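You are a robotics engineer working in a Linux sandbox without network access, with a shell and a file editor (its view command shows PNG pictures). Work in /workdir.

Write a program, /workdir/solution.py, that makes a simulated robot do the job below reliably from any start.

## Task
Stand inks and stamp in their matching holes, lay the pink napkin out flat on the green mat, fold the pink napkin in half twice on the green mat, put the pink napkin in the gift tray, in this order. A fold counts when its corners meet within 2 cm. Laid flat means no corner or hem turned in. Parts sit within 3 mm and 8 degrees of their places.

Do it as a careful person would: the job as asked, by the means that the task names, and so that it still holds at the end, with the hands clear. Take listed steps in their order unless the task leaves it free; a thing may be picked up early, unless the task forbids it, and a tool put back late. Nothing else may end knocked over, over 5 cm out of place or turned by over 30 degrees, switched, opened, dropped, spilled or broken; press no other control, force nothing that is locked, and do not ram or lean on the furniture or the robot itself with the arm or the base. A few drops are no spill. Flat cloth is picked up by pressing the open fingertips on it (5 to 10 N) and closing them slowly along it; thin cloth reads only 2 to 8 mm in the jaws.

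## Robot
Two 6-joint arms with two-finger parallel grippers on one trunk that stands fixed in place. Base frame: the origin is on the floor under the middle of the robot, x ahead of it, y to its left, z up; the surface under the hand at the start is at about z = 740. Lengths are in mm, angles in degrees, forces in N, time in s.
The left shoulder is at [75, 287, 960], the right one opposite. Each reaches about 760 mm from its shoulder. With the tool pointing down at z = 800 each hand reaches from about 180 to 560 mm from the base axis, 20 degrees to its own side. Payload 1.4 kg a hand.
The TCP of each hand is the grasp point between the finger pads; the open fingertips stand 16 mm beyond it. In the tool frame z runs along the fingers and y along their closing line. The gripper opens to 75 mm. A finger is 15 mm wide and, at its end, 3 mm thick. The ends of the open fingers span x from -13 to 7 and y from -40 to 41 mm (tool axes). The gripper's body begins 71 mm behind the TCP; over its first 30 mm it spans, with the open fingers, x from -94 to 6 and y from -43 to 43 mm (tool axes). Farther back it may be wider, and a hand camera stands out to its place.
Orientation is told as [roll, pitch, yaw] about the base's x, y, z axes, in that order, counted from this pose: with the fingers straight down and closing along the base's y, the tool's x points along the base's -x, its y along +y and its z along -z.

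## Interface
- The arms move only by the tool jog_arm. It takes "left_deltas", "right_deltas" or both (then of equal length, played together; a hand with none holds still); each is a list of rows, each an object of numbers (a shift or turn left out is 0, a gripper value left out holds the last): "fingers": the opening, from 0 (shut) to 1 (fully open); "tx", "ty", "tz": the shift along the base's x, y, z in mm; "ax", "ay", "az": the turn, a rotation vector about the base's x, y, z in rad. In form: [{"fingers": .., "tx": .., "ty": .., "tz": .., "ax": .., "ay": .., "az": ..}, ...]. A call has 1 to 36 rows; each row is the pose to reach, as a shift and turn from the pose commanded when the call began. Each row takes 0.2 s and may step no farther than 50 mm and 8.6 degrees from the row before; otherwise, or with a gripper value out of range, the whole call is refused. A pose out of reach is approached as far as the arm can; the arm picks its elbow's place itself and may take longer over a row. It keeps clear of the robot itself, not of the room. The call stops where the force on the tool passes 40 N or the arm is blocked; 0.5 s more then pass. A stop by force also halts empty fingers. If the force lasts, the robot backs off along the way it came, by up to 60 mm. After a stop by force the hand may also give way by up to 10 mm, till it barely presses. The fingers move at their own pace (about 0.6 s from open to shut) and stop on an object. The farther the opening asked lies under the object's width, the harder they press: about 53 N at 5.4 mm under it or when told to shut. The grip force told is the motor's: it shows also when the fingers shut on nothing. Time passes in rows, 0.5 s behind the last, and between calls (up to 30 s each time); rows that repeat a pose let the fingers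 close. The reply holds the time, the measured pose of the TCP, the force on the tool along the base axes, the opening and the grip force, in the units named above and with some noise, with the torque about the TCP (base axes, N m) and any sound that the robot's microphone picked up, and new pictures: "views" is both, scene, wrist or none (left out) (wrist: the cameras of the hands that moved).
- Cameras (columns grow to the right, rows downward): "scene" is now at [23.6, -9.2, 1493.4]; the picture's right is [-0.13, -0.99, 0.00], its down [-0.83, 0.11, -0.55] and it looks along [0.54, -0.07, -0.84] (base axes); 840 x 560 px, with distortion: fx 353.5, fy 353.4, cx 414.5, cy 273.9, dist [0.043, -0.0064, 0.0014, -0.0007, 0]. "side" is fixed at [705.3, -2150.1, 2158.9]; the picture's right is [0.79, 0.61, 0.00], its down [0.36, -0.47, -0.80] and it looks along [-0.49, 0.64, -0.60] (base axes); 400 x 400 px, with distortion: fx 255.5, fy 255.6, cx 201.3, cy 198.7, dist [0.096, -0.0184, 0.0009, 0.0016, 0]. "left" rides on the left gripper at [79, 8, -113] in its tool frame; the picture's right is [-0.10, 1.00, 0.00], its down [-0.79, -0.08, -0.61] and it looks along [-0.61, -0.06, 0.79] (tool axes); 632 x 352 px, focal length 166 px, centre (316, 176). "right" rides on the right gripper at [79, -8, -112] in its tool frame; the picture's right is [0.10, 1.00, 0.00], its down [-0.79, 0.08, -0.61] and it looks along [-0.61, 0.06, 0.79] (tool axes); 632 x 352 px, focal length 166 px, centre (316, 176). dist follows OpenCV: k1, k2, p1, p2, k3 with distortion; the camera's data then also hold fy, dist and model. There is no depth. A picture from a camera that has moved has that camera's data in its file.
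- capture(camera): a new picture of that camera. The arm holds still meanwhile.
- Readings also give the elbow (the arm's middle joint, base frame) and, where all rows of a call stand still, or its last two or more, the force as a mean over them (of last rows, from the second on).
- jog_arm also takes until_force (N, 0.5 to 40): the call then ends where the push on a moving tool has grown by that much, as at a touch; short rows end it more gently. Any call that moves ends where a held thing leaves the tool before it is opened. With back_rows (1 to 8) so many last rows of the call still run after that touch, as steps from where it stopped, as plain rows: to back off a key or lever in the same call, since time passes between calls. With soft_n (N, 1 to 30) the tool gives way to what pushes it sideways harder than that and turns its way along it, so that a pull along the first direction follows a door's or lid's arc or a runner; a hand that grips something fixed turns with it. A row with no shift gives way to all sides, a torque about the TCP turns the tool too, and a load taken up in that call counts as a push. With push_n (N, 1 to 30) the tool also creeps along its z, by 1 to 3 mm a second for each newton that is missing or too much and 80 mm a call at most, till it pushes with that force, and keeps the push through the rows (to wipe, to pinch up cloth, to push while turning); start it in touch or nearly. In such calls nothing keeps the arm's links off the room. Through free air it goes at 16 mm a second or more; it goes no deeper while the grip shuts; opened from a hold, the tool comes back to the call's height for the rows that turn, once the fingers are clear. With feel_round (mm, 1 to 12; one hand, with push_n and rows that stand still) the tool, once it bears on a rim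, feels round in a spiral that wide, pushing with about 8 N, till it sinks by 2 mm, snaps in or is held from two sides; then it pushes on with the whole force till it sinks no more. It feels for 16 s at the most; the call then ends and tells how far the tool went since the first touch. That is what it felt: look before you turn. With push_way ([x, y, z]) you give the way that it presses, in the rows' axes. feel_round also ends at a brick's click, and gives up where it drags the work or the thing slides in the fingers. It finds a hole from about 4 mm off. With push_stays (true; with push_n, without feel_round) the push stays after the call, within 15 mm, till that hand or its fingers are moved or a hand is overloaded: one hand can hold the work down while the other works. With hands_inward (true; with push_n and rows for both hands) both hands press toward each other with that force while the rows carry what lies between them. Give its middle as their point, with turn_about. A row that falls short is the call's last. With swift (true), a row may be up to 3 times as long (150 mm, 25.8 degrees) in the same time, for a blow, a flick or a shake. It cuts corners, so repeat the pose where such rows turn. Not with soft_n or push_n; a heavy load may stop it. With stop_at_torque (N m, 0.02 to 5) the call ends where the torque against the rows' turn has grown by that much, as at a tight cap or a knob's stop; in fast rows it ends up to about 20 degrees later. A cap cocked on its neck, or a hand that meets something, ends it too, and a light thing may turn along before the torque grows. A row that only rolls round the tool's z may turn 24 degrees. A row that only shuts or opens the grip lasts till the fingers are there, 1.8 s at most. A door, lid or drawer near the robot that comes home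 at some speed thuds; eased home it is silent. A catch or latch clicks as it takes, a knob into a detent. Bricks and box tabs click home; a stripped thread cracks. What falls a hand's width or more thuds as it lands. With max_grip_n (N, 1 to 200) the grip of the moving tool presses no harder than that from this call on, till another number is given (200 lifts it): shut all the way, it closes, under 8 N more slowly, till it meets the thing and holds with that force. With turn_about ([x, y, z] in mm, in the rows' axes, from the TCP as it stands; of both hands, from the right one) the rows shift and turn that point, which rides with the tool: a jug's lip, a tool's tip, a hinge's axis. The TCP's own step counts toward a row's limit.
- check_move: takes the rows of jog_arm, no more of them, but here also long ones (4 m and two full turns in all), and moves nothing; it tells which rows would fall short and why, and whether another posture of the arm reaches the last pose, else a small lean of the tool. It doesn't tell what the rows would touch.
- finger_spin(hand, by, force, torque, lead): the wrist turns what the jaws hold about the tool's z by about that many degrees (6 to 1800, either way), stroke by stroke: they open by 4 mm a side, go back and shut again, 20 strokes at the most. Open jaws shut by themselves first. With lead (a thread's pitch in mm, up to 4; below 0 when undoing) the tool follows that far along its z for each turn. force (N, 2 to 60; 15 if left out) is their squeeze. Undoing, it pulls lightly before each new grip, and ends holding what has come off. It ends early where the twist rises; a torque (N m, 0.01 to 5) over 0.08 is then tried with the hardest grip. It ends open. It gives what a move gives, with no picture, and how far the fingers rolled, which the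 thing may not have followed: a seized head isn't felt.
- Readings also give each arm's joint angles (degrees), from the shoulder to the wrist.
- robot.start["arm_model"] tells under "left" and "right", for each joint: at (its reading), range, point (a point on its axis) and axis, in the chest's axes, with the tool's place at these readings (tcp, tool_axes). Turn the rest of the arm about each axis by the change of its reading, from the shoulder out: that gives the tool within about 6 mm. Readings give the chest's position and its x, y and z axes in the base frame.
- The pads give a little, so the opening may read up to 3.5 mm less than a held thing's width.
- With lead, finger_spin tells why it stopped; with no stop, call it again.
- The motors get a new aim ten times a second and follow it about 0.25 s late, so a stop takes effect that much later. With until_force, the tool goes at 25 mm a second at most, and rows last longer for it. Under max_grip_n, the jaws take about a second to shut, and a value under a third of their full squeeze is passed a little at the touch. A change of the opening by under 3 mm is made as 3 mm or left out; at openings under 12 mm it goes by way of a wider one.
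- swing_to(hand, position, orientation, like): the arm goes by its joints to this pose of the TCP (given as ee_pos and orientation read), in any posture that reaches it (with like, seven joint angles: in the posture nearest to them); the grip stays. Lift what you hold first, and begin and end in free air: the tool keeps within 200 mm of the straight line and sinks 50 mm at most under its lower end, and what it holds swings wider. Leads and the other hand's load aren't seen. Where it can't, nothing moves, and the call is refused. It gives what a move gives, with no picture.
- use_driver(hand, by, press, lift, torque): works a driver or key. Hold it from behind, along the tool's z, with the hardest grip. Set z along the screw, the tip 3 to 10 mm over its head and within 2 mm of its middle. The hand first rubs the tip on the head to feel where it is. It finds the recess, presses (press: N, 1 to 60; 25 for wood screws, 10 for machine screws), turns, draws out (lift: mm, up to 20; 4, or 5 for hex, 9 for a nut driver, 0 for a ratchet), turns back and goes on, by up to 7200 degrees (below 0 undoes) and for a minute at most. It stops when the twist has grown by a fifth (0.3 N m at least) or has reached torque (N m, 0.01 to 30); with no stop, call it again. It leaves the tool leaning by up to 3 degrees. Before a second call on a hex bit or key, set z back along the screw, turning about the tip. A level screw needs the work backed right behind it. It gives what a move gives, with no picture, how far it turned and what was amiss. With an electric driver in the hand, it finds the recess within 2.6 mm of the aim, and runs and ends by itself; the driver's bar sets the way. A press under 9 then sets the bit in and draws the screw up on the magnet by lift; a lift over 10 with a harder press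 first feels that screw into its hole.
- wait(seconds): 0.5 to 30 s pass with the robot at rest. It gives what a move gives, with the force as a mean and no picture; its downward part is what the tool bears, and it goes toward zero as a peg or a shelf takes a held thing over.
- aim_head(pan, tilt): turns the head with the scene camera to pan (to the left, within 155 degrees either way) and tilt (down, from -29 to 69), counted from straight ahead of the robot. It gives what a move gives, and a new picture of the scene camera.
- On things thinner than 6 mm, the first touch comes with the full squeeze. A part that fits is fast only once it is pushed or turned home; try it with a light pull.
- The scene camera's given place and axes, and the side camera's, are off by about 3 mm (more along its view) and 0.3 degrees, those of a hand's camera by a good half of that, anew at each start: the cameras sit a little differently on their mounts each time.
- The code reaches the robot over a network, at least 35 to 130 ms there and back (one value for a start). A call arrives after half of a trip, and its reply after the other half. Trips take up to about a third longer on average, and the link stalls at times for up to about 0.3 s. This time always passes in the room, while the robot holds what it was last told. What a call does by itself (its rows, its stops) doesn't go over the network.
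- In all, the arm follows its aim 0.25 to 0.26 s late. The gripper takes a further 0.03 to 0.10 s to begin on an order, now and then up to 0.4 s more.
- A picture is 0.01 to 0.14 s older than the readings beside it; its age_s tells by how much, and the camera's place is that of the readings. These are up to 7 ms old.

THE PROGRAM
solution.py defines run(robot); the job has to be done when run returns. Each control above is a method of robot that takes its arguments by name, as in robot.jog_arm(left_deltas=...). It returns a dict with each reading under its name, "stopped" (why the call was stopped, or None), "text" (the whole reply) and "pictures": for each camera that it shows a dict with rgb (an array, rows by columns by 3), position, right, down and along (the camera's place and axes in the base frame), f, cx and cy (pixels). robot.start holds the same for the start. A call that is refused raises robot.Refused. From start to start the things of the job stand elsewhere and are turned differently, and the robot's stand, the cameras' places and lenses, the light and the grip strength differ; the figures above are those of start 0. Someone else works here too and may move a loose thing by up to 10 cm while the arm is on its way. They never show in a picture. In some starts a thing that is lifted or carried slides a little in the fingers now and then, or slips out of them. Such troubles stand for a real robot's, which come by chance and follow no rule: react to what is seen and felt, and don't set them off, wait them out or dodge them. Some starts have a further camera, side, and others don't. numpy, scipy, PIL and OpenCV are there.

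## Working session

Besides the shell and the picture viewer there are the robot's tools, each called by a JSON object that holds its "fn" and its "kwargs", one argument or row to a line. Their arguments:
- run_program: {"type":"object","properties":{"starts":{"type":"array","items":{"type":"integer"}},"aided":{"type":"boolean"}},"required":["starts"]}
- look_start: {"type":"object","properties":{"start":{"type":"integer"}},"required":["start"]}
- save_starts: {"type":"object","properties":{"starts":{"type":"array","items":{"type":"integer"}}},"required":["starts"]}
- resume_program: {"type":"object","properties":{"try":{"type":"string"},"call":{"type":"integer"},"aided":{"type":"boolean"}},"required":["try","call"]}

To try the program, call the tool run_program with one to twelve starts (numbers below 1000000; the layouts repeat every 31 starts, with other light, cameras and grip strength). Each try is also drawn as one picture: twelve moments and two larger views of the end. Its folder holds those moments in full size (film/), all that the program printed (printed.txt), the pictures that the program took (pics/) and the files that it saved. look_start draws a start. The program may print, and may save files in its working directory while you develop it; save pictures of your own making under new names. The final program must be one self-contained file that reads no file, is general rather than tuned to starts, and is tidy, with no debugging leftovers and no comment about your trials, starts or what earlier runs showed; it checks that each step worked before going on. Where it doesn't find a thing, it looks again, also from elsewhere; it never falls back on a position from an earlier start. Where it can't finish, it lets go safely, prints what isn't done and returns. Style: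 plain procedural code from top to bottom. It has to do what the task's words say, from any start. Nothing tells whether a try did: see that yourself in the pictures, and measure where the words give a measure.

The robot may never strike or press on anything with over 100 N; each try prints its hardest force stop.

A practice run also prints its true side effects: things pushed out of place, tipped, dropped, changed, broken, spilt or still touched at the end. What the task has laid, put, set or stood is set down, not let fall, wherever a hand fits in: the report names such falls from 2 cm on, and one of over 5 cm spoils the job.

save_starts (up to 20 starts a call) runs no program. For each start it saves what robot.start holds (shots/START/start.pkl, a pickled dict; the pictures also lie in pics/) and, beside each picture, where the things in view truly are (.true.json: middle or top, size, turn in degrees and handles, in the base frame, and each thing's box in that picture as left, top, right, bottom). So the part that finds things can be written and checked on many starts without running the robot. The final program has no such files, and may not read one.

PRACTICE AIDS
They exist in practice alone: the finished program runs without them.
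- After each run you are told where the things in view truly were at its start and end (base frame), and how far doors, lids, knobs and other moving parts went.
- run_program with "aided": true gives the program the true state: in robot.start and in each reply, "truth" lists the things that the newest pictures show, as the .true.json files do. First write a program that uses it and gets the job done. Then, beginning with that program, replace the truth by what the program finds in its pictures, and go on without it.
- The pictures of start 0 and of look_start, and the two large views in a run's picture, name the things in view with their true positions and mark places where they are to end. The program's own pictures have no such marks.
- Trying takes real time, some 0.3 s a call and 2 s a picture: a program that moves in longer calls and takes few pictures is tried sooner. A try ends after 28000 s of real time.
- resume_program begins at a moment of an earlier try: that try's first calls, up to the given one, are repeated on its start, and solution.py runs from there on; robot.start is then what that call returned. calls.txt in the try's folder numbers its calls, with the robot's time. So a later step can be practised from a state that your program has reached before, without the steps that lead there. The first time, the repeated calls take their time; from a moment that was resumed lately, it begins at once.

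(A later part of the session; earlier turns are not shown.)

```bash
cd /workdir && cat dev/p4_cloth.py dev/exp14.py dev/harness.py dev/mock.py dev/explib.py
```

```text
# ---------------------------------------------------------------- seeing the napkin

NAPKIN = 312.0
CLOTH_Z = 744.0


def resampled(line, spacing=2.0):
    closed = np.vstack([line, line[:1]])
    run = np.r_[0, np.cumsum(np.linalg.norm(np.diff(closed, axis=0), axis=1))]
    return np.stack([np.interp(np.arange(0, run[-1], spacing), run, closed[:, k]) for k in (0, 1)], 1)


def napkin_outline(pic, mat, z=CLOTH_Z):
    """The napkin's outline at a height, anticlockwise with a point every 2 mm, or None."""
    low = mat[:2] + [-300, -640]
    cells = low + 2.0 * np.moveaxis(np.indices((350, 600)), 0, -1)
    pixels = project(pic, np.dstack([cells, np.full(cells.shape[:2], z)]))
    mask = ((sample(likeness(pic, 'pink'), pixels) > 0.5) & in_picture(pic, pixels)).astype(np.uint8)
    mask = cv2.morphologyEx(cv2.morphologyEx(mask, cv2.MORPH_CLOSE, square(3)), cv2.MORPH_OPEN, square(3))
    line = max(cv2.findContours(mask, cv2.RETR_EXTERNAL, cv2.CHAIN_APPROX_NONE)[0], key=cv2.contourArea, default=None)
    if line is None or cv2.contourArea(line) < 1000:
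        return None
    line = low + 2.0 * line[:, 0, ::-1]
    line = resampled(gaussian_filter1d(line, 1.5, axis=0, mode='wrap')[::1 if area(line) > 0 else -1])
    outward = unit(np.roll(line, -2, 0) - np.roll(line, 2, 0))[:, ::-1] * [1, -1]
    offsets = np.arange(-7, 7.1, 1.0)
    scans = line[:, None] + outward[:, None] * offsets[:, None]
    colours = sample(smooth(pic, 0.7) / pic['white'], project(pic, np.dstack([scans, np.full(scans.shape[:2], z)])))
    redness = colours[..., 0] - colours[..., 1]
    fall = redness[:, :-4] - redness[:, 4:]
    weights = np.maximum(fall - 0.6 * fall.max(1, keepdims=True), 0) + 1e-9
    shifts = gaussian_filter1d(weights @ offsets[2:-2] / weights.sum(1), 1.5, mode='wrap')
    return resampled(line + outward * shifts[:, None])


def area(line):
    return cv2.contourArea(np.float32(line), True)


def depth_in(line, points):
    """How far points lie inside an outline."""
    line = np.float32(line[::2])
    return np.array([cv2.pointPolygonTest(line, (float(x), float(y)), True) for x, y in points[:, :2]])


def corner_at(line, index):
    """The corner near a point of the outline: its tip, its angle, its two edges' ways and how far they run straight."""
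    line = np.roll(line, -index, 0)
    ways, middles, runs = [], [], []
    for edge in (line, line[::-1]):
        middle = edge[4:22].mean(0)
        way = np.linalg.svd(edge[4:22] - middle)[2][0]
        way *= np.sign(way @ (middle - line[0]))
        run = 22
        while run < min(170, len(edge) // 2):
            chord = unit(edge[run] - edge[4])
            if np.abs((edge[4:run] - edge[4]) @ [chord[1], -chord[0]]).max() > 4:
                break
            run += 1
        ways, middles, runs = ways + [way], middles + [middle], runs + [2.0 * run]
    angle = (heading(ways[1]) - heading(ways[0])) % 360
    tip = line[0]
    if 50 < angle < 130:
        tip = middles[0] + ways[0] * np.linalg.solve(np.c_[ways[0], -ways[1]], middles[1] - middles[0])[0]
    return {'tip': tip, 'angle': angle, 'ways': ways, 'runs': runs, 'blunt': np.linalg.norm(line - tip, axis=1).min(),
            'index': index}


def corners_of(line):
    """All corners that stick out of the outline."""
    ahead, behind = unit(np.roll(line, -12, 0) - line), unit(line - np.roll(line, 12, 0))
    turn = np.degrees(np.arctan2(behind[:, 0] * ahead[:, 1] - behind[:, 1] * ahead[:, 0], (ahead * behind).sum(1)))
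    peaks = np.flatnonzero((turn == maximum_filter1d(turn, 21, mode='wrap')) & (turn > min(35, turn.max() - 1)))
    return [corner_at(line, index) for index in peaks]


def doubt(corner):
    """How unlike a flat corner of the napkin a corner of its outline is."""
    return abs(corner['angle'] - 90) + 3 * max(corner['blunt'] - 3, 0) + sum(max(90 - run, 0) for run in corner['runs']) / 4


def look_at_napkin(S, sides=tuple(SIDES), z=CLOTH_Z):
    """Takes these hands out of the way and gives the napkin's outline."""
    withdraw(S, sides)
    pic = head_picture(S)
    line = napkin_outline(pic, S['mat'], z)
    keep(S, dict(pic, line=line), S.get('tag', ''))  #DEV
    naplog(S.get('tag', ''))  #DEV
    if line is None:
        raise Trouble('the napkin is not in view')
    return line


# ---------------------------------------------------------------- handling the napkin

def stance(S, side, xy, yaw, opening):
    """The cost and the lean with which a hand that faces yaw can press its fingertips on the table at a point."""
    points, best = hand_points(opening), (np.inf, None)
    for lean in sorted(range(-15, 55, 3), key=lambda lean: abs(lean - 4)):
        cost = abs(lean - 4) / 3
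        if cost < best[0]:
            low, high = (tips_at(at(xy, MAT_Z + z), tool(yaw, lean)) for z in (-14, 60))
            spare = min(margin(S, side, *low), margin(S, side, *high))
            if spare > 3:
                gap = min(room(S, side, low, points), room(S, side, high, points))
                best = min(best, (cost + 0.6 * max(12 - spare, 0) + max(8 - gap, 0) + 20 * max(-gap, 0), lean),
                           key=lambda entry: entry[0])
    return best


def bite_near(S, side, line, target, opening=34.0, inset=13.0):
    """The best (cost, point, yaw, lean) for pinching near a target with both fingertips on the napkin."""
    bearing = heading(target - arm_base(side))
    spots = target + grid(np.arange(-56, 57, 4), np.arange(-56, 57, 4))
    spots = spots[depth_in(line, spots) > inset]
    best = (np.inf, None, None, None)
    for turn in sorted(range(-90, 91, 15), key=abs):
        half = toward(bearing + turn + 90) * opening / 2
        good = spots[np.minimum(depth_in(line, spots + half), depth_in(line, spots - half)) > inset]
        if len(good):
            spot = good[np.linalg.norm(good - target, axis=1).argmin()]
            cost = np.linalg.norm(spot - target) / 2 + abs(turn) / 10
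            if cost < best[0]:
                effort, lean = stance(S, side, spot, bearing + turn, opening)
                best = min(best, (cost + effort, spot, bearing + turn, lean), key=lambda entry: entry[0])
    return best


def pressing(S, side, pose, force):
    """The pose to aim at so that the fingertips press straight down with a force where this pose puts them."""
    q = joints_for(S, side, *pose)
    heights = [p[2] + TIP * R[2, 2] for p, R in (forward(side, q + change) for change in 1e-3 * np.eye(7, 6))]
    return true_pose(side, S['model'][side], q - force * (np.array(heights[:6]) - heights[6]) / STIFFNESS)


def pinch(S, bites, opening=34.0, z=MAT_Z):
    """Presses the open fingertips on the cloth at each (point, yaw, lean), shuts them and lifts a little."""
    def poses(height):
        return {side: tips_at(at(xy, z + height), tool(yaw, lean)) for side, (xy, yaw, lean) in bites.items()}

    for side, pose in poses(70).items():
        if np.linalg.norm(pose[0] - S['aim'][side][0]) > 70:
            travel(S, side, pose, fingers={side: opening})
    move(S, poses(35), hold=1, fingers=dict.fromkeys(bites, opening))
    move(S, poses(10), step=15, hold=1)
    settle(S, bites, 2, 3)
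    for _ in range(3):
        move(S, {side: [pose, pressing(S, side, pose, S.get('force', 6.0))] for side, pose in poses(0).items()}, step=10, hold=2)
        pressed = [np.r_[tips(S, side) - bites[side][0], S['reply'][side + '_force'][2]] for side in bites]  #DEV
        if grip(S, {side: np.linspace(min(width(S, side), opening), 0, 8)[1:] for side in bites}, rows=7):
            break
    misses = [tips(S, side) - bites[side][0] for side in bites]  #DEV
    move(S, {side: [pose, poses(28)[side]] for side, pose in poses(4).items()}, step=12, hold=1)
    say('pinch', [(side, np.r_[tuple(b)]) for side, b in bites.items()], pressed, misses, [width(S, side) for side in bites])  #DEV
    return all(holds_cloth(S, side) for side in bites)


def holds_cloth(S, side):
    return 0.5 < width(S, side) < 25


def tips(S, side):
    p, R = hand(S, side)
    return (p + TIP * R[:, 2])[:2]


def aloft(S, side, xy, z, yaw=None, lean=2):
    """The pose with the fingertips at a point, or as near to it as the arm reaches."""
    xy = np.array(xy[:2], float)
    while not (found := reaching(S, side, at(xy, z), yaw, lean, 6)):
        xy -= 5 * unit(xy - arm_base(side) - 450 * unit(xy - arm_base(side)))
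    return tips_at(at(xy, z), tool(*found))


def frames_round(S, turns):
    return grid(np.arange(230, 720, 5), S['mat'][1] + np.arange(-420, 150, 5), np.radians(turns))


def in_frames(frames, points):
    """The same points laid out in each of many frames."""
    c, s = np.cos(frames[:, 2:]), np.sin(frames[:, 2:])
    u, v = np.array(points, float).T
    return np.dstack([frames[:, :1] + c * u - s * v, frames[:, 1:2] + s * u + c * v])


def best_frame(S, frames, footprint, reaches, extra=0.0):
    """Of these frames, the one where a footprint is clear of the tray and these (side, point, limit) are in reach."""
    covered = in_frames(frames, resampled(np.array(footprint, float), 25))
    gaps = off_tray(S, covered)
    cost = extra + 2 * np.maximum(S['mat'][:2] + [-205, -420] - covered, 0).max((1, 2))
    cost += 0.3 * np.maximum(25 - gaps.min(1), 0) ** 2 + 40 * (gaps < 1).sum(1)
    for side, point, limit in reaches:
        point = in_frames(frames, [point])[:, 0]
        far = np.linalg.norm(point - arm_base(side), axis=1)
        cost += np.maximum(far - limit, 0) ** 2 / 100 + np.maximum(260 - far, 0) + np.maximum(265 - point[:, 0], 0)
    return frames[cost.argmin()]


def lay(S, frame, length, yaws, half=0.0, slack=0.0):
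    """Lifts the held napkin clear and lays it down so that it trails from the frame's origin along its x.

    Two hands keep half to either side of that line; they part by up to slack more, till the napkin is taut.
    """
    def point(side, ahead):
        return from_frame(frame, [ahead, SIDES[side] * np.sign(np.cos(frame[2])) * half], 0)[:2]

    def stage(ahead, z):
        return {side: aloft(S, side, point(side, ahead), z, yaw) for side, yaw in yaws.items()}

    top, run = MAT_Z + length + 12, length + 90
    while run > length and not all(point(side, run)[0] > 250 and reaching(S, side, at(point(side, run), top), yaw, 2, 6)
                                   for side, yaw in yaws.items()):
        run -= 5
    start, rise = stage(run, top), {}
    for side in yaws:
        (p, R), (far, turned) = S['aim'][side], start[side]
        half_way = between((p + TIP * R[:, 2], R), (far + TIP * turned[:, 2], turned), 0.4)
        rise[side] = [(p + UP * 50, R), aloft(S, side, half_way[0], MAT_Z + 0.65 * length, heading(half_way[1][:, 1]) - 90),
                      start[side]]
    if not move(S, rise, step=32, hold=3):
        return False
    settle(S, yaws, 4, 1)
    for _ in range(int(slack / 7)):
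        half += 7
        move(S, stage(run, top), hold=1)
        settle(S, yaws, 4, 1)
        reached = np.linalg.norm(tips(S, 'left') - tips(S, 'right')) / 2
        say('stretch', round(half), round(reached), [S['reply'][side + '_force'][1] for side in SIDES], [width(S, side) for side in SIDES])  #DEV
        if reached < half - 7:
            half = reached
            break
    naplog('up run %d' % run)  #DEV
    late = 0.6 * (run - length)
    stages = [stage(late + (run - late) * share, MAT_Z + 24 + (top - MAT_Z - 24) * share) for share in (0.8, 0.6, 0.4, 0.2, 0)]
    stages.append(stage(0, MAT_Z + 16))
    return (move(S, {side: [poses[side] for poses in stages] for side in yaws}, step=26, hold=1)
            and all(holds_cloth(S, side) for side in yaws))


def release(S, sides=tuple(SIDES), opening=40.0):
    """Sets down the cloth that these hands pinch and lets it go."""
    def heights(z):
        return {side: (at(S['aim'][side][0], z - TIP * S['aim'][side][1][2, 2]), S['aim'][side][1]) for side in sides}

    sides = [side for side in sides if holds_cloth(S, side)]
    if sides:
        move(S, heights(MAT_Z + 6), step=14, hold=1)
        grip(S, dict.fromkeys(sides, opening))
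        move(S, heights(MAT_Z + 70), step=22)


# ---------------------------------------------------------------- laying the napkin out flat

def trail_from_corner(S, line):
    """Lays the napkin along its diagonal from a corner in the right hand.  Gives the outline, or None."""
    options = [(doubt(corner) / 2, corner['tip']) for corner in corners_of(line)]
    for count in range(3):
        bites = [(cost, bite_near(S, 'right', line, target)) for cost, target in sorted(options, key=lambda o: o[0])[:5]]
        cost, (effort, *bite) = min(bites, key=lambda entry: entry[0] + entry[1][0])
        if effort == np.inf:
            raise Trouble('the napkin is out of reach')
        frame = best_frame(S, frames_round(S, np.arange(40, 101, 10)), [(0, 0), (260, -110), (430, 0), (260, 110)],
                           [('right', (0, 0), 350), ('right', (490, 0), 590), ('left', (270, -60), 500)])
        if not (pinch(S, {'right': bite}) and lay(S, frame, 400, {'right': None})):
            return None
        S['tag'] = 'kite'  #DEV
        line = look_at_napkin(S, ['left'])
        far = np.linalg.norm(line - tips(S, 'right'), axis=1)
        say('kite', frame, far.max())  #DEV
        if far.max() > 365 - 20 * count or count == 2:
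            return line
        release(S)
        options = [(0, line[far.argmax()])]


def open_out(S, line):
    """Works the hands to the ends of one edge of a heaped napkin, or near them, and lays it from there."""
    line = trail_from_corner(S, line)
    if line is None:
        return
    held = tips(S, 'right')
    way = unit(line[np.linalg.norm(line - held, axis=1).argmax()] - held)
    options = []
    for corner in corners_of(line):
        ahead, aside = to_frame(np.r_[held, np.radians(heading(way))], line[corner['index']])
        if ahead > 150 and abs(aside) > 25:
            effort, *bite = bite_near(S, 'left', line, line[corner['index']])
            cost = effort + abs(np.hypot(ahead, aside) - 285) / 2 + max(corner['angle'] - 95, 0) / 3 - min(abs(aside), 100) / 4
            options.append((cost, bite))
            say('shoulder', line[corner['index']], round(ahead), round(aside), round(corner['angle']), effort, cost)  #DEV
    cost, bite = min(options, key=lambda option: option[0], default=(np.inf, None))
    if cost < np.inf and pinch(S, {'left': bite}):
        frames = frames_round(S, np.arange(160, 201, 10))
        frame = best_frame(S, frames, [(0, -160), (310, -160), (310, 160), (0, 160)],
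                           [('left', (0, -140), 580), ('right', (0, 140), 580), ('left', (370, -140), 520), ('right', (370, 140), 520)],
                           np.abs(np.degrees(frames[:, 2]) - 180))
        half = np.linalg.norm(tips(S, 'left') - tips(S, 'right')) / 2
        say('lay', frame, half)  #DEV
        lay(S, frame, 290, dict.fromkeys(SIDES, np.degrees(frame[2]) - 180), min(half, 140) - 10, 70)


def best_edge(line):
    """The (doubt, left corner, right corner) of the near or far edge of the napkin that lies most open."""
    best = (np.inf, None, None)
    for first, second in itertools.permutations(corners_of(line), 2):
        chord = second['tip'] - first['tip']
        stretch = np.roll(line, -first['index'], 0)[:(second['index'] - first['index']) % len(line)]
        bulge = np.abs((stretch - first['tip']) @ unit([chord[1], -chord[0]])).max()
        cost = doubt(first) + doubt(second) + abs(np.linalg.norm(chord) - NAPKIN) + 2 * max(bulge - 5, 0)
        if abs(chord[1]) > 0.75 * np.linalg.norm(chord) and cost < best[0]:
            best = (cost, second, first) if chord[1] > 0 else (cost, first, second)
    return best


def spread(S, line, left, right):
    """Takes the napkin by two neighbouring corners and lays it flat on the mat, clear of the tray."""
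    P = S['P']  #DEV
    opening, margin_, e = P['opening'], P['margin'], P['e']  #DEV
    along = unit(left['tip'] - right['tip'])
    ahead = np.array([along[1], -along[0]])
    way = np.sign((line.mean(0) - left['tip']) @ ahead)
    bites = {}
    for side, corner in (('left', left), ('right', right)):
        spot = corner['tip'] + (way * e - 3) * ahead - SIDES[side] * (opening / 2 + margin_) * along
        for _ in range(12):
            if depth_in(line, spot + 3 * ahead + np.outer([-1, 1], along) * opening / 2).min() > min(e, margin_) - 2:
                break
            spot = spot + 2 * (way * ahead - SIDES[side] * along)
        effort, lean = stance(S, side, spot, heading(ahead), opening)
        if lean is None:
            return False
        bites[side] = spot, heading(ahead), lean
    half = np.linalg.norm(bites['left'][0] - bites['right'][0]) / 2
    sheet = [(-e, -156), (312 - e, -156), (312 - e, 156), (-e, 156)]
    frames = frames_round(S, 90 - 90 * way + np.arange(-12, 13, 6))
    extra = 4 * np.maximum(off_rim(S['mat'], in_frames(frames, sheet)) + 10, 0).max(1) + np.abs(np.sin(frames[:, 2])) * 30
    frame = best_frame(S, frames, sheet, [(side, (u, sign * way * half), limit) for side, sign in SIDES.items()
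                                          for u, limit in ((0, 560), (370, 640))], extra)
    yaw = wrap(np.degrees(frame[2]), 180)
    say('spread', way, frame, half, P)  #DEV
    if not pinch(S, bites, opening):
        return False
    half += P['taut'] - opening / 2
    if not lay(S, frame, NAPKIN - e, dict.fromkeys(SIDES, yaw), half):
        return False
    say('spacing', half, np.linalg.norm(tips(S, 'left') - tips(S, 'right')) / 2)  #DEV

    def poses(out, z, force=0):
        spots = {side: from_frame(frame, [0, sign * way * (half + out)], 0) for side, sign in SIDES.items()}
        return {side: pressing(S, side, aloft(S, side, spot, MAT_Z + z, yaw), force) for side, spot in spots.items()}

    if P['mode'] == 'drop':  #DEV
        move(S, poses(0, 5), step=8, hold=1)  #DEV
        grip(S, dict.fromkeys(SIDES, opening + 6))  #DEV
        move(S, poses(0, 60), step=20)  #DEV
        return True  #DEV
    move(S, poses(-P['in'], 0, P['press']), step=8, hold=1)
    move(S, poses(P['out'], 0, P['press']), step=(P['out'] + P['in']) / 5.5, fingers=dict.fromkeys(SIDES, np.linspace(0, opening + 4, 7)[1:]), hold=2)
    say('spacing', half + P['out'], np.linalg.norm(tips(S, 'left') - tips(S, 'right')) / 2)  #DEV
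    move(S, poses(P['out'], 60), step=20)
    return True
import traceback
def flat_errors(S):
    C=nap()[:,:2];return np.array([np.linalg.norm(C[k]-C[k-1]) for k in range(4)]+[np.linalg.norm(C[0]-C[2]),np.linalg.norm(C[1]-C[3])])
def run(robot):
    if RESUME: S=restore(robot)
    else:
        S=begin(Wrap(robot));get_ready(S);checkpoint(S,'ready')
        try: stand_parts(S)
        except Exception: print(traceback.format_exc());grip(S,dict.fromkeys(SIDES,50));withdraw(S)
        S['heap']=[];checkpoint(S,'parts')
    rng=np.random.default_rng(int(S['tray'][0]*100));spreads=0
    try:
        S['tag']='heap'
        for k in range(12):
            line=look_at_napkin(S);cost,a,b=best_edge(line);say('RESULT',S['tag'],flat_errors(S),'edge',round(min(cost,999)),area(line)/312**2)
            checkpoint(S,'k%d'%k)
            if cost<80:
                S['P']=dict(opening=rng.choice([28,36]),margin=rng.choice([11,15]),e=rng.choice([9,14]),taut=rng.choice([6,14]),mode=rng.choice(['drop','press','press']),press=rng.choice([2,4]),out=rng.choice([12,22]))
                S['P']={k:v.item() for k,v in S['P'].items()};S['P']['in']=6
                say('ok',spread(S,line,a,b));S['tag']='spread'
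            else: open_out(S,line);S['tag']='open'
            release(S)
        look_at_napkin(S);say('RESULT',S['tag'],flat_errors(S))
    except Exception: print(traceback.format_exc())
    print(' \n'*1100)

# ---- development harness
import pickle, base64, zlib, time
np.set_printoptions(precision=1, suppress=True, linewidth=200)
DEV = {'calls': 0, 'truth': {}, 'n': 0, 'T0': time.time()}
class Wrap:
    def __init__(self, robot):
        self.r = robot; self.start = robot.start; self.Refused = robot.Refused; self.note(robot.start)
    def note(self, rep):
        for t in rep.get('truth', []) or []:
            DEV['truth'][t['name'] + ('_top' if 'top' in t else '')] = t
        if 't' in rep: DEV['t'] = rep['t']
    def __getattr__(self, name):
        def call(**k):
            DEV['calls'] += 1
            rep = getattr(self.r, name)(**k); self.note(rep)
            odd = [l for l in rep['text'].split('\n') if not l.startswith(('t:', 'left_', 'right_', 'chest', 'head pan', 'left joints allow', 'right joints allow', 'taken', 'hardest', 'stops so far', 'stopped'))]
            if odd: print('NOTE', DEV['calls'], odd)
            return rep
        return call
def nap():
    t = DEV['truth']['pink napkin']; return np.array(t['own_corners'])
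def say(*a):
    print('[%d %.0fs r%.0f]' % (DEV['calls'], DEV.get('t', 0), time.time() - DEV['T0']), *a)
def naplog(tag):
    t = DEV['truth'].get('pink napkin')
    if t: say(tag, 'open', t['lies_open'], 'top', t['top_z'], np.array(t['own_corners']).astype(int).tolist(), {k: v for k, v in t.items() if k not in ('name', 'centre', 'corners', 'top_z', 'own_corners', 'lies_open', 'box')} or '')
def keep(S, pic, tag=''):
    DEV['n'] += 1
    pickle.dump((pic, dict(DEV['truth']), {s: hand(S, s) for s in SIDES}, {s: width(S, s) for s in SIDES}, S.get('mat')), open('p%03d_%s_%s.pkl' % (DEV['calls'], pic.get('side', 'head'), tag), 'wb'))
    return pic
def checkpoint(S, tag):
    d = {k: v for k, v in S.items() if k not in ('robot', 'reply')}
    pickle.dump((d, DEV['calls'], DEV['truth']), open('ck_%s.pkl' % tag, 'wb')); say('checkpoint', tag)
def restore(robot):
    d, DEV['calls'], DEV['truth'] = pickle.loads(zlib.decompress(base64.b64decode(RESUME)))
    robot = Wrap(robot)
    S = dict(d, robot=robot, reply=robot.start)
    if 't' not in robot.start:
        S['reply'] = robot.wait(seconds=0.5)
    return S
RESUME = None
def leads(S): return {s: np.degrees(S['command'][s] - joints_read(S, s)).round(1).tolist() for s in SIDES}
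NAMES = dict(blue='blue ink bottle', red='red ink bottle', yellow='yellow ink bottle', green='green ink bottle', brown='snowflake stamp')
def truth_error(S, colour, foot):
    T = DEV['truth']
    if NAMES[colour] not in T: return None
    return foot[:2] - T[NAMES[colour]]['centre'][:2] - S['mat'][:2] + T['green mat_top']['top'][:2], T[NAMES[colour]]['tilt']
def truth_hole(colour):
    T = DEV['truth']
    if NAMES[colour] not in T: return None
    t, b = T['gift tray'], T[NAMES[colour]]
    return b['centre'][:2] - from_frame(np.r_[t['centre'][:2], np.radians(t['yaw'])], HOLES[colour], 0)[:2], b['foot_top_z'][0], b['tilt']
# mock.py checkpoint.pkl head pictures...  : runs solution.py on a perfect robot that shows these pictures in turn
import sys,pickle,base64,zlib,os,numpy as np
src=open('/workdir/solution.py').read();G={};exec(compile(src,'solution.py','exec'),G)
ck=open(sys.argv[1],'rb').read();G['RESUME']=base64.b64encode(zlib.compress(ck)).decode();S0=pickle.loads(ck)[0]
pics=[pickle.load(open(f,'rb'))[0] for f in sys.argv[2:]];os.chdir('/tmp/x')
Rot=G['Rotation'];DOWN=G['DOWN']
class Mock:
    Refused=ValueError
    def __init__(s):
        s.pose={k:G['forward'](k,S0['command'][k]) for k in ('left','right')};s.w=dict(left=75,right=75);s.t=0;s.start=s.reply()
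    def reply(s):
        r={'t':s.t,'stopped':None,'text':'t: 0','pictures':{k:s.pic(k) for k in s.pose}}
        for k,(p,R) in s.pose.items():
            r[k+'_ee_pos']=list(p);r[k+'_orientation']=list(Rot.from_matrix(R@DOWN).as_euler('xyz',degrees=True));r[k+'_width']=s.w[k];r[k+'_force']=[0,0,0];r[k+'_joint angles']=[0]*7
        return r
    def pic(s,k):
        p,R=s.pose[k];A=R@np.array([[0,1,0],[-.79,0,-.61],[-.61,0,.79]]).T
        return dict(rgb=np.zeros((352,632,3),np.uint8),position=p+R@[79,0,-112],right=A[:,0],down=A[:,1],along=A[:,2],f=166,cx=316,cy=176)
    def jog_arm(s,**k):
        for side in s.pose:
            rows=k.get(side+'_deltas')
            if not rows: continue
            p0,R0=last=s.pose[side];assert len(rows)<=36
            for r in rows:
                p=p0+[r.get(a,0) for a in('tx','ty','tz')];R=G['rot']([r.get(a,0) for a in('ax','ay','az')])@R0
                assert np.linalg.norm(p-last[0])<=50 and np.degrees(np.linalg.norm(G['rotvec'](R@last[1].T)))<=8.6
                last=p,R
                if 'fingers' in r: s.w[side]=max(75*r['fingers'],1.5)
            s.pose[side]=last;n=len(rows)
            if os.environ.get('V'): print('   ',side,n,(p+16*R[:,2]).round(),np.degrees(G['inverse'](side,p,R)).round(),s.w[side])
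        s.t+=0.2*n+0.6;return s.reply()
    def wait(s,**k): return s.reply()
    def aim_head(s,**k): return s.capture()
    def capture(s,**k):
        r=s.reply();r['pictures']={'scene':G['nudged'](pics.pop(0) if len(pics)>1 else pics[0],-S0['head error'])};return r
G['run'](Mock())
def corners(S): return nap()[:,:2]+S['mat'][:2]-DEV['truth']['green mat_top']['top'][:2]
```

```bash
cd /workdir && cat dev/p2_see.py dev/p3_parts.py dev/build.py dev/tv.py dev/lib.py
```

```text
# ---------------------------------------------------------------- finding the inks, the stamp and the tray

# Hue (degrees), its spread and the saturation of each colour, with the table taken as white.
COLOURS = {'blue': (-133, 25, 0.45), 'red': (-3, 13, 0.45), 'yellow': (46, 9, 0.55), 'green': (126, 27, 0.28),
           'brown': (28, 10, 0.42), 'pink': (-32, 24, 0.13)}
# The parts' shapes as (radius, height) from the foot up: sides and ends of the coloured outline, arcs that show as
# edges (1: the far half, -1: the near half), heights of solid colour and of the label, and (height, width) to grip at.
INK = {'radius': 13, 'sides': [(13, 5), (13, 31), (13, 34), (13, 37), (10, 50), (10, 53), (10, 56)],
       'ends': [(10, 58, 1), (13, 1.5, -1)], 'arcs': [(13, 9.4, -1), (13, 28.2, -1), (10, 58, -1)],
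       'solid': (33, 42, 50), 'label': (15, 22), 'grips': ((28, 26), (44, 20))}
STAMP = {'radius': 15, 'sides': [(15, 6), (15, 11), (15, 16), (15, 21), (7.7, 33), (12, 47), (12, 50)],
         'ends': [(11, 53, 1), (15, 3, -1)], 'arcs': [(15, 22, -1)],
         'solid': (10, 20, 32), 'label': (), 'grips': ((32, 23), (40, 23))}
PARTS = {'blue': INK, 'red': INK, 'yellow': INK, 'green': INK, 'brown': STAMP}
# The tray in its own frame: outer half size, the holes with their rings' outer radii, and the free floor.
TRAY_HALF = np.array([105.0, 140.0])
HOLES = {'blue': (-80.3, -106.3), 'red': (-41.2, -106.3), 'yellow': (-2.0, -106.3), 'green': (37.1, -106.3),
         'brown': (78.3, -106.3)}
RINGS = {'blue': 18.7, 'red': 18.7, 'yellow': 18.7, 'green': 18.7, 'brown': 20.7}
FLOOR_MIDDLE = np.array([0.0, 31.0])
STRIP_Z = 763.0
FLOOR_Z = 745.0
RIM_Z = 768.0


def likeness(pic, *colours):
    """For each pixel, from 0 to 1, how much it has one of these colours."""
    hue, saturation, value = cv2.split(cv2.cvtColor(np.float32(smooth(pic, 0.7) / pic['white']), cv2.COLOR_RGB2HSV))
    return np.max([np.exp(-(wrap(hue - middle) / spread) ** 4) * np.minimum(saturation * value / (value + 0.05) / full, 1)
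                   for middle, spread, full in map(COLOURS.get, colours)], 0)


def edge_pixels(pic, sides, arcs, feet, axes, step):
    """Pixels just inside and just outside of a part's edges, for each of these feet and axes."""
    view = feet + 30 * axes - pic['position']
    aside = unit(np.cross(axes, view))
    upward = unit(np.cross(view, aside))
    ahead = np.cross(aside, axes)
    ahead *= np.sign((ahead * upward).sum(1))[:, None]
    marks = [(way * r, 0, h, way, 0) for r, h in sides for way in (-1, 1)]
    marks += [(r * np.cos(a), way * r * np.sin(a), h, np.cos(a), way * np.sin(a))
              for r, h, way in arcs for a in np.radians([30, 50, 70, 90, 110, 130, 150])]
    marks = np.array(marks)
    points = feet[:, None] + marks[:, :3] @ np.stack([aside, ahead, axes], 1)
    outward = step * np.linalg.norm(view, axis=1)[:, None, None] / pic['f'] * (marks[:, 3:] @ np.stack([aside, upward], 1))
    return project(pic, points - outward), project(pic, points + outward)


def part_scores(pic, image, shape, feet, axes):
    """How well a part, with its foot and axis at each of these places, fits the image of its colour."""
    inside, outside = edge_pixels(pic, shape['sides'], shape['ends'], feet, axes, 1.4)
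    solid = sample(image, project(pic, feet[:, None] + axes[:, None] * np.array(shape['solid'])[:, None]))
    score = (sample(image, inside) - sample(image, outside)).mean(1) * solid.mean(1)
    facing = unit(np.cross(np.cross(axes, pic['position'] - feet), axes))
    for h in shape['label']:
        score *= 1 - 0.3 * sample(image, project(pic, feet + h * axes + shape['radius'] * facing))
    return score * in_picture(pic, project(pic, feet + 30 * axes))


def fit_part(pic, shape, foot, axis, free):
    """Sets a part's foot and axis exactly on the edges in the picture; free: rows of (shift, change of the axis)."""
    image = np.log(smooth(pic, 0.6) + 25)
    for size, reach in ((1.0, 6), (0.5, 2), (0.25, 2)):
        steps = size * grid(*[range(-reach, reach + 1)] * len(free)) @ np.array(free, float)
        feet, axes = foot + steps[:, :3], unit(axis + steps[:, 3:])
        inside, outside = edge_pixels(pic, shape['sides'], shape['ends'] + shape['arcs'], feet, axes, 0.8)
        scores = np.sqrt(np.linalg.norm(sample(image, inside) - sample(image, outside), axis=-1) + 0.02).mean(1)
        foot, axis = feet[scores.argmax()], axes[scores.argmax()]
    return foot, axis, scores.max()


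def best_places(scores, places, apart, count):
    """The best scores, with their places, that lie some way apart."""
    found, scores = [], scores.copy()
    while len(found) < count and len(scores) and scores.max() > 0.08:
        found.append((scores.max(), places[scores.argmax()]))
        scores[np.linalg.norm(places[:, :2] - found[-1][1][:2], axis=1) < apart] = 0
    return found


def standing_parts(pic, colour, low, high, z=TABLE_Z + 1):
    """Scores and foot points of the likeliest places, within a box, where this part stands."""
    image, shape = likeness(pic, colour), PARTS[colour]
    feet = grid(np.arange(low[0], high[0], 2.5), np.arange(low[1], high[1], 2.5), [z])
    feet = feet[sample(image, project(pic, feet + UP * shape['solid'][1])) > 0.4]
    found = []
    for _, foot in best_places(part_scores(pic, image, shape, feet, np.tile(UP, (len(feet), 1))), feet, 20, 4):
        near = foot + grid(np.arange(-3, 3.1, 0.4), np.arange(-3, 3.1, 0.4), [0])
        scores = part_scores(pic, image, shape, near, np.tile(UP, (len(near), 1)))
        found.append((scores.max(), near[scores > 0.97 * scores.max()].mean(0)))
    return sorted(found, key=lambda entry: -entry[0])


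def circle(middle, radius, count):
    turns = np.linspace(0, 2 * np.pi, count, endpoint=False)
    return np.asarray(middle, float) + radius * np.c_[np.cos(turns), np.sin(turns)]


def tray_scores(pic, images, frames):
    """How well the tray fits the picture in each of these frames: rings on a white strip, and a brown floor."""
    def seen(image, points, z):
        c, s = np.cos(frames[:, 2:]), np.sin(frames[:, 2:])
        x, y = frames[:, :1] + c * points[:, 0] - s * points[:, 1], frames[:, 1:2] + s * points[:, 0] + c * points[:, 1]
        return sample(image, project(pic, np.stack([x, y, np.full_like(x, z)], -1))).mean(1)

    rings = np.mean([seen(images[colour], circle(hole, RINGS[colour] - 2.3, 12), STRIP_Z) for colour, hole in HOLES.items()], 0)
    strip = seen(images['any'], grid(np.linspace(-90, 90, 9), [-131, -81]), STRIP_Z)
    floor = seen(images['brown'], grid([-85, 0, 85], [-50, 30, 120]), STRIP_Z - 10)
    return rings * (1 - strip) * (0.5 + 0.5 * floor)


def find_tray(pic, low, high):
    """The tray's frame, with its middle looked for within a box, or None."""
    images = {colour: likeness(pic, colour) for colour in HOLES}
    images['any'] = np.max(list(images.values()), 0)
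    middles = grid(np.arange(low[0] - 130, high[0] + 130, 5), np.arange(low[1] - 130, high[1] + 130, 5), [STRIP_Z])
    frames = []
    for colour in ('blue', 'red', 'yellow'):
        near = middles[sample(cv2.dilate(images[colour], square(9)), project(pic, middles)) > 0.3]
        ring = np.c_[circle((0, 0), 16, 12), np.zeros(12)]
        for _, middle in best_places(sample(images[colour], project(pic, near[:, None] + ring)).mean(1), near, 8, 8):
            frames += [np.r_[from_frame(np.r_[middle[:2], turn], -np.array(HOLES[colour]), 0)[:2], turn]
                       for turn in np.radians(np.arange(0, 360, 3))]
    if not frames:
        return None
    frames = np.array(frames)
    for size in (3, 1.5, 0.7):
        best = frames[tray_scores(pic, images, frames).argmax()]
        strip = from_frame(best, [0, -106], 0)[:2]
        frames = np.array([np.r_[from_frame(np.r_[strip + size * v[:2], best[2] + size * v[2] / 120], [0, 106], 0)[:2],
                                 best[2] + size * v[2] / 120] for v in grid(*[range(-2, 3)] * 3)])
    scores = tray_scores(pic, images, frames)
    return frames[scores.argmax()] if scores.max() > 0.25 else None


def place_by_tray(pic, tray, filled):
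    """The picture with its camera placed by those parts of the rings that the filled holes leave in view, or None."""
    light = (smooth(pic, 0.6) / pic['white']).min(2)
    to_white = np.array([way for way in circle((0, 0), 1, 48) if abs(way[1]) > 0.35] * len(HOLES))
    count = len(to_white) // len(HOLES)
    marks = np.repeat(list(HOLES.values()), count, 0) + np.repeat(list(RINGS.values()), count)[:, None] * to_white
    sight = (to_frame(tray, pic['position']) - marks) / (pic['position'][2] - STRIP_Z)
    in_view = np.ones(len(marks), bool)
    for colour, height in itertools.product(filled, range(8, 41, 8)):
        in_view &= np.linalg.norm(marks + height * sight - HOLES[colour], axis=1) > 16.5
    marks, to_white, seen = marks[in_view], to_white[in_view], pic
    for reach in (6, 3, 1.5):
        offsets = np.arange(-reach - 1, reach + 1.01, 0.25)
        scans = project(seen, from_frame(tray, marks[:, None] + to_white[:, None] * offsets[:, None], STRIP_Z))
        profiles = sample(light, scans)
        rise = profiles[:, 8:] - profiles[:, :-8]
        weights = np.maximum(rise - 0.7 * rise.max(1, keepdims=True), 0) + 1e-9
        found = (weights[..., None] * scans[:, 4:-4]).sum(1) / weights.sum(1)[:, None]
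        good = in_picture(pic, scans).all(1) & (rise.max(1) > 0.2 * profiles.max(1)) & (profiles.max(1) > 0.2)
        if good.sum() < 20:
            return None

        def errors(v):
            off = to_frame(tray, on_plane(nudged(pic, v), found[good], STRIP_Z)) - marks[good]
            return np.r_[softened((off * to_white[good]).sum(1) - v[6], 0.15 * reach), v / [8, 8, 3, 0.7, 0.7, 2, 0.3] * 0.5]

        fit = least_squares(errors, np.zeros(7))
        seen = nudged(pic, fit.x)
    return seen if np.sum(np.abs(fit.fun[:-7]) < 0.3) > max(20, 0.6 * good.sum()) else None


# ---------------------------------------------------------------- keeping clear of things

WALL_FROM_MAT = 545.0
TRUNK_X = 165.0
TRUNK_Z = 842.0


def hand_points(opening):
    """Points on the fingers, the gripper's body and the camera, in the tool's axes."""
    points = [(7 - share * (20 + 0.8 * (TIP - z)), way * (opening / 2 + outer * thick), z)
              for z, thick in ((16, 3), (6, 7), (-4, 11), (-14, 15), (-26, 21), (-40, 30), (-55, 38))
              for share in (0, 0.33, 0.67, 1) for way in (-1, 1) for outer in (0, 1)]
    return np.vstack([points, grid([-94, -70, -45, -20, 6], [-43, -20, 0, 20, 43], [-71]),
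                      grid([62, 85, 108], [-26, 0, 26], [-95, -140])])


def off_tray(S, points):
    """How far points are from the tray, seen from above."""
    return np.linalg.norm(np.maximum(np.abs(to_frame(S['tray'], points)) - TRAY_HALF, 0), axis=-1)


def room(S, side, pose, points, spared=None):
    """How far these points of the hand, and the arm, keep from the table, wall, trunk, tray and standing things."""
    p, R = pose
    body, points = points[:, 2] < -60, points @ R.T + p
    pan, shoulder, elbow, wrist = joints_for(S, side, p, R)[:4]
    link = rot([0, 0, pan]) @ rot([0, shoulder + elbow + wrist, 0])
    motors = p + R @ [-44, 0, -166] + np.array([[105, 0, 0], [0, 0, 74], [0, 0, -50]]) @ link.T
    gaps = [points[body, 2].min() - MAT_Z,
            S['mat'][1] + WALL_FROM_MAT - max(points[:, 1].max(), motors[:, 1].max() + 45),
            np.maximum(points[:, 0] - TRUNK_X, points[:, 2] - TRUNK_Z).min(),
            np.linalg.norm(points[:, :2] - arm_base(side), axis=1).min() - 62,
            np.maximum(off_tray(S, points), points[:, 2] - RIM_Z + 6).min()]
    posts = [(*foot[:2], 13, foot[2] + 40) for colour, foot in S['feet'].items() if colour != spared]
    posts += [(*foot[:2], 11.5, foot[2] + 58) for colour, foot in S['feet'].items() if colour != spared]
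    for x, y, radius, top in posts + S['heap']:
        gaps.append(np.maximum(np.hypot(points[:, 0] - x, points[:, 1] - y) - radius, points[:, 2] - top).min())
    return min(gaps)


def best_grasp(S, side, colour, foot, leans, grips, play):
    """The cheapest (cost, yaw, lean, grip) for holding a part that stands at foot, the fingers opened by play."""
    bearing = heading(foot[:2] - arm_base(side))
    best = (np.inf, None, None, None)
    for height, size in grips:
        points = hand_points(size + play)
        for turn, lean in grid(np.arange(-90, 91, 10), leans):
            cost = abs(turn) / 12 + abs(lean - 12) / 5 + (height - 28) / 2
            if cost < best[0]:
                R = tool(bearing + turn, lean)
                low, high = tips_at(foot + UP * height, R), tips_at(foot + UP * (height + 70), R)
                spare = min(margin(S, side, *low), margin(S, side, *high))
                if spare > 3:
                    gap = min(room(S, side, low, points, colour), room(S, side, high, points, colour))
                    cost += 0.6 * max(14 - spare, 0) + 0.8 * max(10 - gap, 0) + 5 * max(3 - gap, 0)
                    best = min(best, (cost, bearing + turn, lean, (height, size)), key=lambda entry: entry[0])
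    return best


def travel(S, side, goal, clear=870.0, **options):
    """Takes an empty hand up, across and down to a pose, its fingertips at least this high on the way."""
    start = S['aim'][side]
    over = [(at(p, max(p[2], clear - TIP * R[2, 2])), R) for p, R in (start, goal)]
    way = [over[0]] if start[0][2] < over[0][0][2] - 5 else []
    if start[0][2] > over[1][0][2] + 120:
        way.append((at(0.3 * start[0] + 0.7 * goal[0], over[1][0][2] + 70), between(start, goal, 0.7)[1]))
    return move(S, {side: way + [over[1], goal]}, step=42, **options)


def withdraw(S, sides=tuple(SIDES)):
    """Lifts the hands straight up and parks them."""
    paths = {}
    for side in sides:
        p, R = S['aim'][side]
        if np.linalg.norm(p - parked(side)[0]) > 10:
            paths[side] = [(at(p, max(p[2], 880)), R), parked(side)]
    if paths and not move(S, paths, step=44, hold=1):
        park(S, sides)


# ---------------------------------------------------------------- standing the inks and the stamp in their holes

def hole_place(S, colour):
    return from_frame(S['tray'], HOLES[colour], FLOOR_Z)


def survey(S):
    """Looks for the tray, the parts and the napkin's heap with the head camera."""
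    withdraw(S)
    pic = head_picture(S)
    keep(S, pic, 'survey')  #DEV
    middle = S['mat'][:2]
    tray = find_tray(pic, middle + [-200, 120], middle + [250, 500])
    if tray is None:
        raise Trouble('the gift tray is not in view')
    S['tray'], S['feet'] = tray, {colour: hole_place({'tray': tray}, colour) for colour in S['placed']}
    for colour in PARTS:
        if colour not in S['placed']:
            found = standing_parts(pic, colour, middle + [-240, -600], middle + [330, 200])
            found = [foot for score, foot in found if score > 0.15 and off_tray(S, foot) > 10]
            if found:
                S['feet'][colour] = found[0]
    cells = from_frame(S['mat'], grid(np.arange(-220, 380, 30), np.arange(-560, 300, 30)), TABLE_Z + 15)
    pink = sample(cv2.blur(likeness(pic, 'pink'), (7, 7)), project(pic, cells)) > 0.6
    S['heap'] = [(x, y, 22, 795) for x, y, _ in cells[pink]]


def sight_part(S, side, colour, foot, reach):
    """Where the hand's camera sees the part standing, near a place, or None."""
    pic = hand_picture(S, side)
    keep(S, pic, colour)  #DEV
    found = standing_parts(pic, colour, foot - reach, foot + reach, foot[2])
    say('sight', colour, [(round(float(a), 2), b - foot) for a, b in found[:2]])  #DEV
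    if not found or found[0][0] < 0.25:
        return None
    return fit_part(pic, PARTS[colour], found[0][1], UP, np.eye(6)[:2])[0]


def take_part(S, side, colour, yaw, lean, hold):
    """Grips a standing part.  Gives its foot and axis in the tool's axes, or None if it is not in the hand."""
    foot, R, (height, size) = S['feet'][colour], tool(yaw, lean), hold
    if not travel(S, side, tips_at(foot + UP * 85, R), hold=1, fingers={side: size + 20}):
        return None
    seen = sight_part(S, side, colour, foot, 40)
    if seen is None or np.linalg.norm(seen - foot) > 20:
        return None
    move(S, {side: tips_at(seen + UP * 66, R)}, step=20, hold=1)
    settle(S, [side], 3, 2)
    if not move(S, {side: tips_at(seen + UP * height, R)}, step=15, hold=1):
        return None
    settle(S, [side], 2, 3)
    seen = sight_part(S, side, colour, seen, 20)
    if seen is None:
        return None
    move(S, {side: tips_at(seen + UP * height, R)}, hold=1)
    settle(S, [side], 1.5, 3)
    grip(S, {side: [size + 10, size + 3, 0, 0, 0]}, rows=5)
    say('gripped', width(S, side), miss(S, side))  #DEV
    if not size - 7 < width(S, side) < size + 7:
        grip(S, {side: size + 20})
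        return None
    pic = hand_picture(S, side)
    keep(S, pic, 'held')  #DEV
    exact = place_by_mat(pic, S['mat'], False) if off_rim(S['mat'], seen) < 0 else None
    p, R = hand(S, side)
    if exact:
        back = camera_axes(pic) @ camera_axes(exact).T
        p, R = exact['position'] + back.T @ (p - pic['position']), back.T @ R
    seen = at(p + TIP * R[:, 2], MAT_Z if exact else foot[2])
    seen = fit_part(exact or pic, PARTS[colour], seen, UP, np.eye(6)[:2])[0]
    say('held', exact is not None, 'err', truth_error(S, colour, seen), R.T @ (seen - p - TIP * R[:, 2]))  #DEV
    return {'foot': R.T @ (seen - p), 'axis': R.T @ UP, 'width': width(S, side), 'lean': lean}


def holding(held, foot, yaw):
    """The hand's pose that has the held part upright with its foot at a point."""
    R = tool(yaw, held['lean'])
    R = rot(np.cross(R @ held['axis'], UP)) @ R
    return foot - R @ held['foot'], R


def still_held(S, side, held):
    return width(S, side) > held['width'] - 8


def carry_part(S, side, colour, held, foot, yaw):
    """Carries the held part to a point, as low as the things on the way allow.  False if it got lost."""
    start, goal = S['aim'][side], holding(held, foot, yaw)
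    ring = np.c_[circle((0, 0), PARTS[colour]['radius'], 8), np.zeros(8)]
    points = np.vstack([hand_points(held['width']), held['foot'] + ring @ start[1]])
    low = (start[0] + start[1] @ held['foot'])[2]
    for z in (758, 785, 820):
        way = [(start[0] + UP * (max(z, foot[2]) - low), start[1]), (goal[0] + UP * max(z - foot[2], 0), goal[1])]
        if all(room(S, side, between(*way, share), points, colour) > 12 for share in np.linspace(0.06, 0.94, 24)):
            break
    say('carry at', z)  #DEV
    return (move(S, {side: way[0]}, step=18) and move(S, {side: [way[1], goal]}, step=28, hold=1)
            and still_held(S, side, held))


def let_go(S, side, opening):
    """Opens the fingers a little and lifts them off what they held."""
    grip(S, {side: opening}, rows=4)
    p, R = hand(S, side)
    S['aim'][side] = p, R
    move(S, {side: (p + UP * 50, R)}, step=14)


def hand_over(S, colour, lean, hold):
    """The right hand stands the part on a free spot of the mat where the left hand can take it."""
    spots = from_frame(S['mat'], grid(np.arange(-150, 100, 25), np.arange(-175, 176, 25)), MAT_Z)
    others = [foot[:2] for name, foot in S['feet'].items() if name != colour] + [post[:2] for post in S['heap']]
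    free = np.minimum(off_tray(S, spots), np.linalg.norm(spots[:, None, :2] - np.reshape(others + [(0, 0)], (1, -1, 2)), axis=2).min(1))
    far = np.max([np.linalg.norm(spots[:, :2] - arm_base(side), axis=1) for side in SIDES], 0)
    options = []
    for spot in spots[np.argsort(np.maximum(far, 420) + 4 * np.maximum(90 - free, 0))[:6]]:
        options.append((best_grasp(S, 'left', colour, spot, [lean], [hold], 20)[0] + 0.5 * len(options), spot))
    spot = min(options, key=lambda option: option[0])[1]
    _, yaw, lean, hold = best_grasp(S, 'right', colour, S['feet'][colour], np.arange(-12, 50, 6), PARTS[colour]['grips'], 20)
    say('hand over', colour, spot, yaw, lean, hold)  #DEV
    if yaw is None:
        raise Trouble(f'the {colour} part is out of reach')
    held = take_part(S, 'right', colour, yaw, lean, hold)
    if held:
        yaw = best_grasp(S, 'right', colour, spot, [lean], [hold], 20)[1]
        if carry_part(S, 'right', colour, held, spot + UP * 12, heading(spot[:2] - arm_base('right')) if yaw is None else yaw):
            move(S, {'right': (S['aim']['right'][0] - UP * 17, S['aim']['right'][1])}, step=6, hold=2)
            say('set down', miss(S, 'right'))  #DEV
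        let_go(S, 'right', hold[1] + 20)


def sight_hole(S, colour):
    """The hole's mouth as the left hand's camera sees it, or None."""
    pic = hand_picture(S, 'left')
    keep(S, pic, 'hole')  #DEV
    seen = place_by_tray(pic, S['tray'], S['placed'])
    if seen is None:
        return None
    mouth = from_frame(S['tray'], HOLES[colour], STRIP_Z)
    return pic['position'] + camera_axes(pic) @ camera_axes(seen).T @ (mouth - seen['position'])


def insert_part(S, colour, held, yaw):
    """Dips the tilted part's near edge into the hole, draws it against the wall, rights it and pushes it home."""
    radius = PARTS[colour]['radius']
    ahead, left = at(toward(yaw), 0), at(toward(yaw + 90), 0)

    def tilted(mouth, off, z, tilt):
        p, R = holding(held, mouth, yaw)
        edge, turn = mouth - radius * ahead, rot(-np.radians(tilt) * left)
        return edge + turn @ (p - edge) + off * ahead + z * UP, turn @ R

    def foot():
        p, R = hand(S, 'left')
        return p + R @ held['foot']

    for _ in range(3):
        mouth = sight_hole(S, colour)
        if mouth is None:
            return False
        move(S, {'left': tilted(mouth, 5, 8, 12)}, step=10, turn=4, hold=1)
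        settle(S, ['left'], 2, 2)
        mouth = sight_hole(S, colour)
        if mouth is None:
            return False
        move(S, {'left': tilted(mouth, 5, 4, 12)}, hold=1)
        settle(S, ['left'], 1.5, 3)
        fr = np.r_[mouth[:2], np.radians(yaw)]  #DEV
        say('above', to_frame(fr, foot()), (foot() - mouth)[2].round(1), 'true', truth_hole(colour))  #DEV
        for row in ((3, -3, 12), (-4, -9, 12), (-4, -14, 8), (-3, -19, 4), (-2, -23, 1), (-1, -27, 0)):
            move(S, {'left': tilted(mouth, *row)}, step=4, turn=0.8, hold=1)
            say(row, to_frame(fr, foot()), (foot() - mouth)[2].round(1), S['reply']['left_force'])  #DEV
        if foot()[2] < mouth[2] - 13:
            let_go(S, 'left', held['width'] + 10)
            return True
        move(S, {'left': holding(held, mouth + UP * 15, yaw)}, step=8, hold=1)
    return False


def stand_parts(S):
    S['placed'] = []
    for _ in range(30):
        survey(S)
        todo = [colour for colour in PARTS if colour not in S['placed']]
        if not todo:
            return
        if any(colour not in S['feet'] for colour in todo):
            raise Trouble('a part is not in view')
        colour = max(todo, key=lambda name: np.linalg.norm(hole_place(S, name)[:2] - arm_base('left')))
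        hole = hole_place(S, colour)
        cost, yaw, lean, hold = best_grasp(S, 'left', colour, hole, np.arange(-6, 58, 4), PARTS[colour]['grips'], 8)
        say('==', colour, hole, cost, yaw, lean, hold, S['feet'].get(colour))  #DEV
        cost, pick_yaw = best_grasp(S, 'left', colour, S['feet'][colour], [lean], [hold], 20)[:2]
        if pick_yaw is None or off_rim(S['mat'], S['feet'][colour]) > -20:
            hand_over(S, colour, lean, hold)
            continue
        held = take_part(S, 'left', colour, pick_yaw, lean, hold)
        if held is None:
            continue
        if carry_part(S, 'left', colour, held, at(hole, STRIP_Z + 20), yaw) and insert_part(S, colour, held, yaw):
            S['placed'].append(colour)
        else:
            raise Trouble('failed')
import sys,base64,zlib,pickle,glob
# build.py exp.py [checkpoint.pkl]
s=''.join(open(f).read() for f in sorted(glob.glob('/workdir/dev/p[0-9]_*.py')))
if sys.argv[1]=='final':
    s+=open('/workdir/dev/main.py').read()
    s=''.join(l for l in s.splitlines(True) if '#DEV' not in l)
else:
    s+=open('/workdir/dev/harness.py').read()+open('/workdir/dev/explib.py').read()
    if len(sys.argv)>2:
        b=open(sys.argv[2],'rb').read()
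        s+='RESUME = %r\n'%base64.b64encode(zlib.compress(b)).decode()
        print('resume at call',pickle.loads(b)[1])
    s+=open('/workdir/dev/'+sys.argv[1]).read()
compile(s,'solution.py','exec')
open('/workdir/solution.py','w').write(s)
# tv.py out cols size scale files...
exec(open('/workdir/dev/lib.py').read())
r=[topview(f,int(sys.argv[3]),float(sys.argv[4])) for f in sys.argv[5:]]
montage(sys.argv[1],[a[0] for a in r],int(sys.argv[2]),[a[2] for a in r])
import glob,pickle,json,sys,time
exec(''.join(open(f).read() for f in sorted(glob.glob('/workdir/dev/p[0-9]_*.py'))))
np.set_printoptions(precision=1,suppress=True,linewidth=200)
def load(f): return pickle.load(open(f,'rb'))
def montage(out,ims,cols,names=None):
    H=max(i.shape[0] for i in ims);W=max(i.shape[1] for i in ims)
    M=np.zeros(((len(ims)+cols-1)//cols*H,cols*W,3),np.uint8)
    for k,i in enumerate(ims):
        i=np.ascontiguousarray(np.clip(i,0,255).astype(np.uint8))
        if i.ndim==2: i=np.dstack([i]*3)
        if names: cv2.putText(i,str(names[k]),(4,14),0,0.45,(255,255,0),1)
        M[k//cols*H:k//cols*H+i.shape[0],k%cols*W:k%cols*W+i.shape[1]]=i
    cv2.imwrite(out,M[:,:,::-1])
def ortho(pic,frame,u,v,z):
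    U,V=np.meshgrid(u,v)
    uv=project(pic,from_frame(frame,np.stack([U,V],-1),z)).astype(np.float32)
    return cv2.remap(pic['rgb'],uv[...,0],uv[...,1],cv2.INTER_CUBIC)

def say(*a): print(*a)
def keep(S,pic,tag=''): return pic
def naplog(tag): pass
def topview(f,size=400,scale=1.6,centre=None):
    pic,T,H,W,mat=load(f);off=mat[:2]-T['green mat_top']['top'][:2]
    line=pic.get('line');c=(line.min(0)+line.max(0))/2 if centre is None and line is not None else (mat[:2] if centre is None else centre)
    u=(size/2-np.arange(size))*scale;U,V=np.meshgrid(u,u,indexing='ij')
    uv=project(pic,from_frame(np.r_[c,0],np.stack([U,V],-1),744)).astype(np.float32)
    im=cv2.remap(pic['rgb'],uv[...,0],uv[...,1],cv2.INTER_CUBIC)
    px=lambda p:np.int32(np.round((size/2-(np.asarray(p)[...,:2]-c)/scale)[...,::-1]))
    if line is not None:
        for p in px(line[::4]): cv2.circle(im,tuple(map(int,p)),0,(0,0,255),-1)
    for k,p in enumerate(T['pink napkin']['own_corners']):
        q=tuple(map(int,px(np.array(p[:2])+off)));cv2.circle(im,q,3,(255,255,0),1);cv2.putText(im,str(k),(q[0]+4,q[1]-4),0,0.4,(255,255,0),1)
    return im,px,f.split('/')[-2][4:]+' '+f.split('/')[-1][:-4].replace('_head','')+' %.2f'%T['pink napkin']['lies_open']
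```

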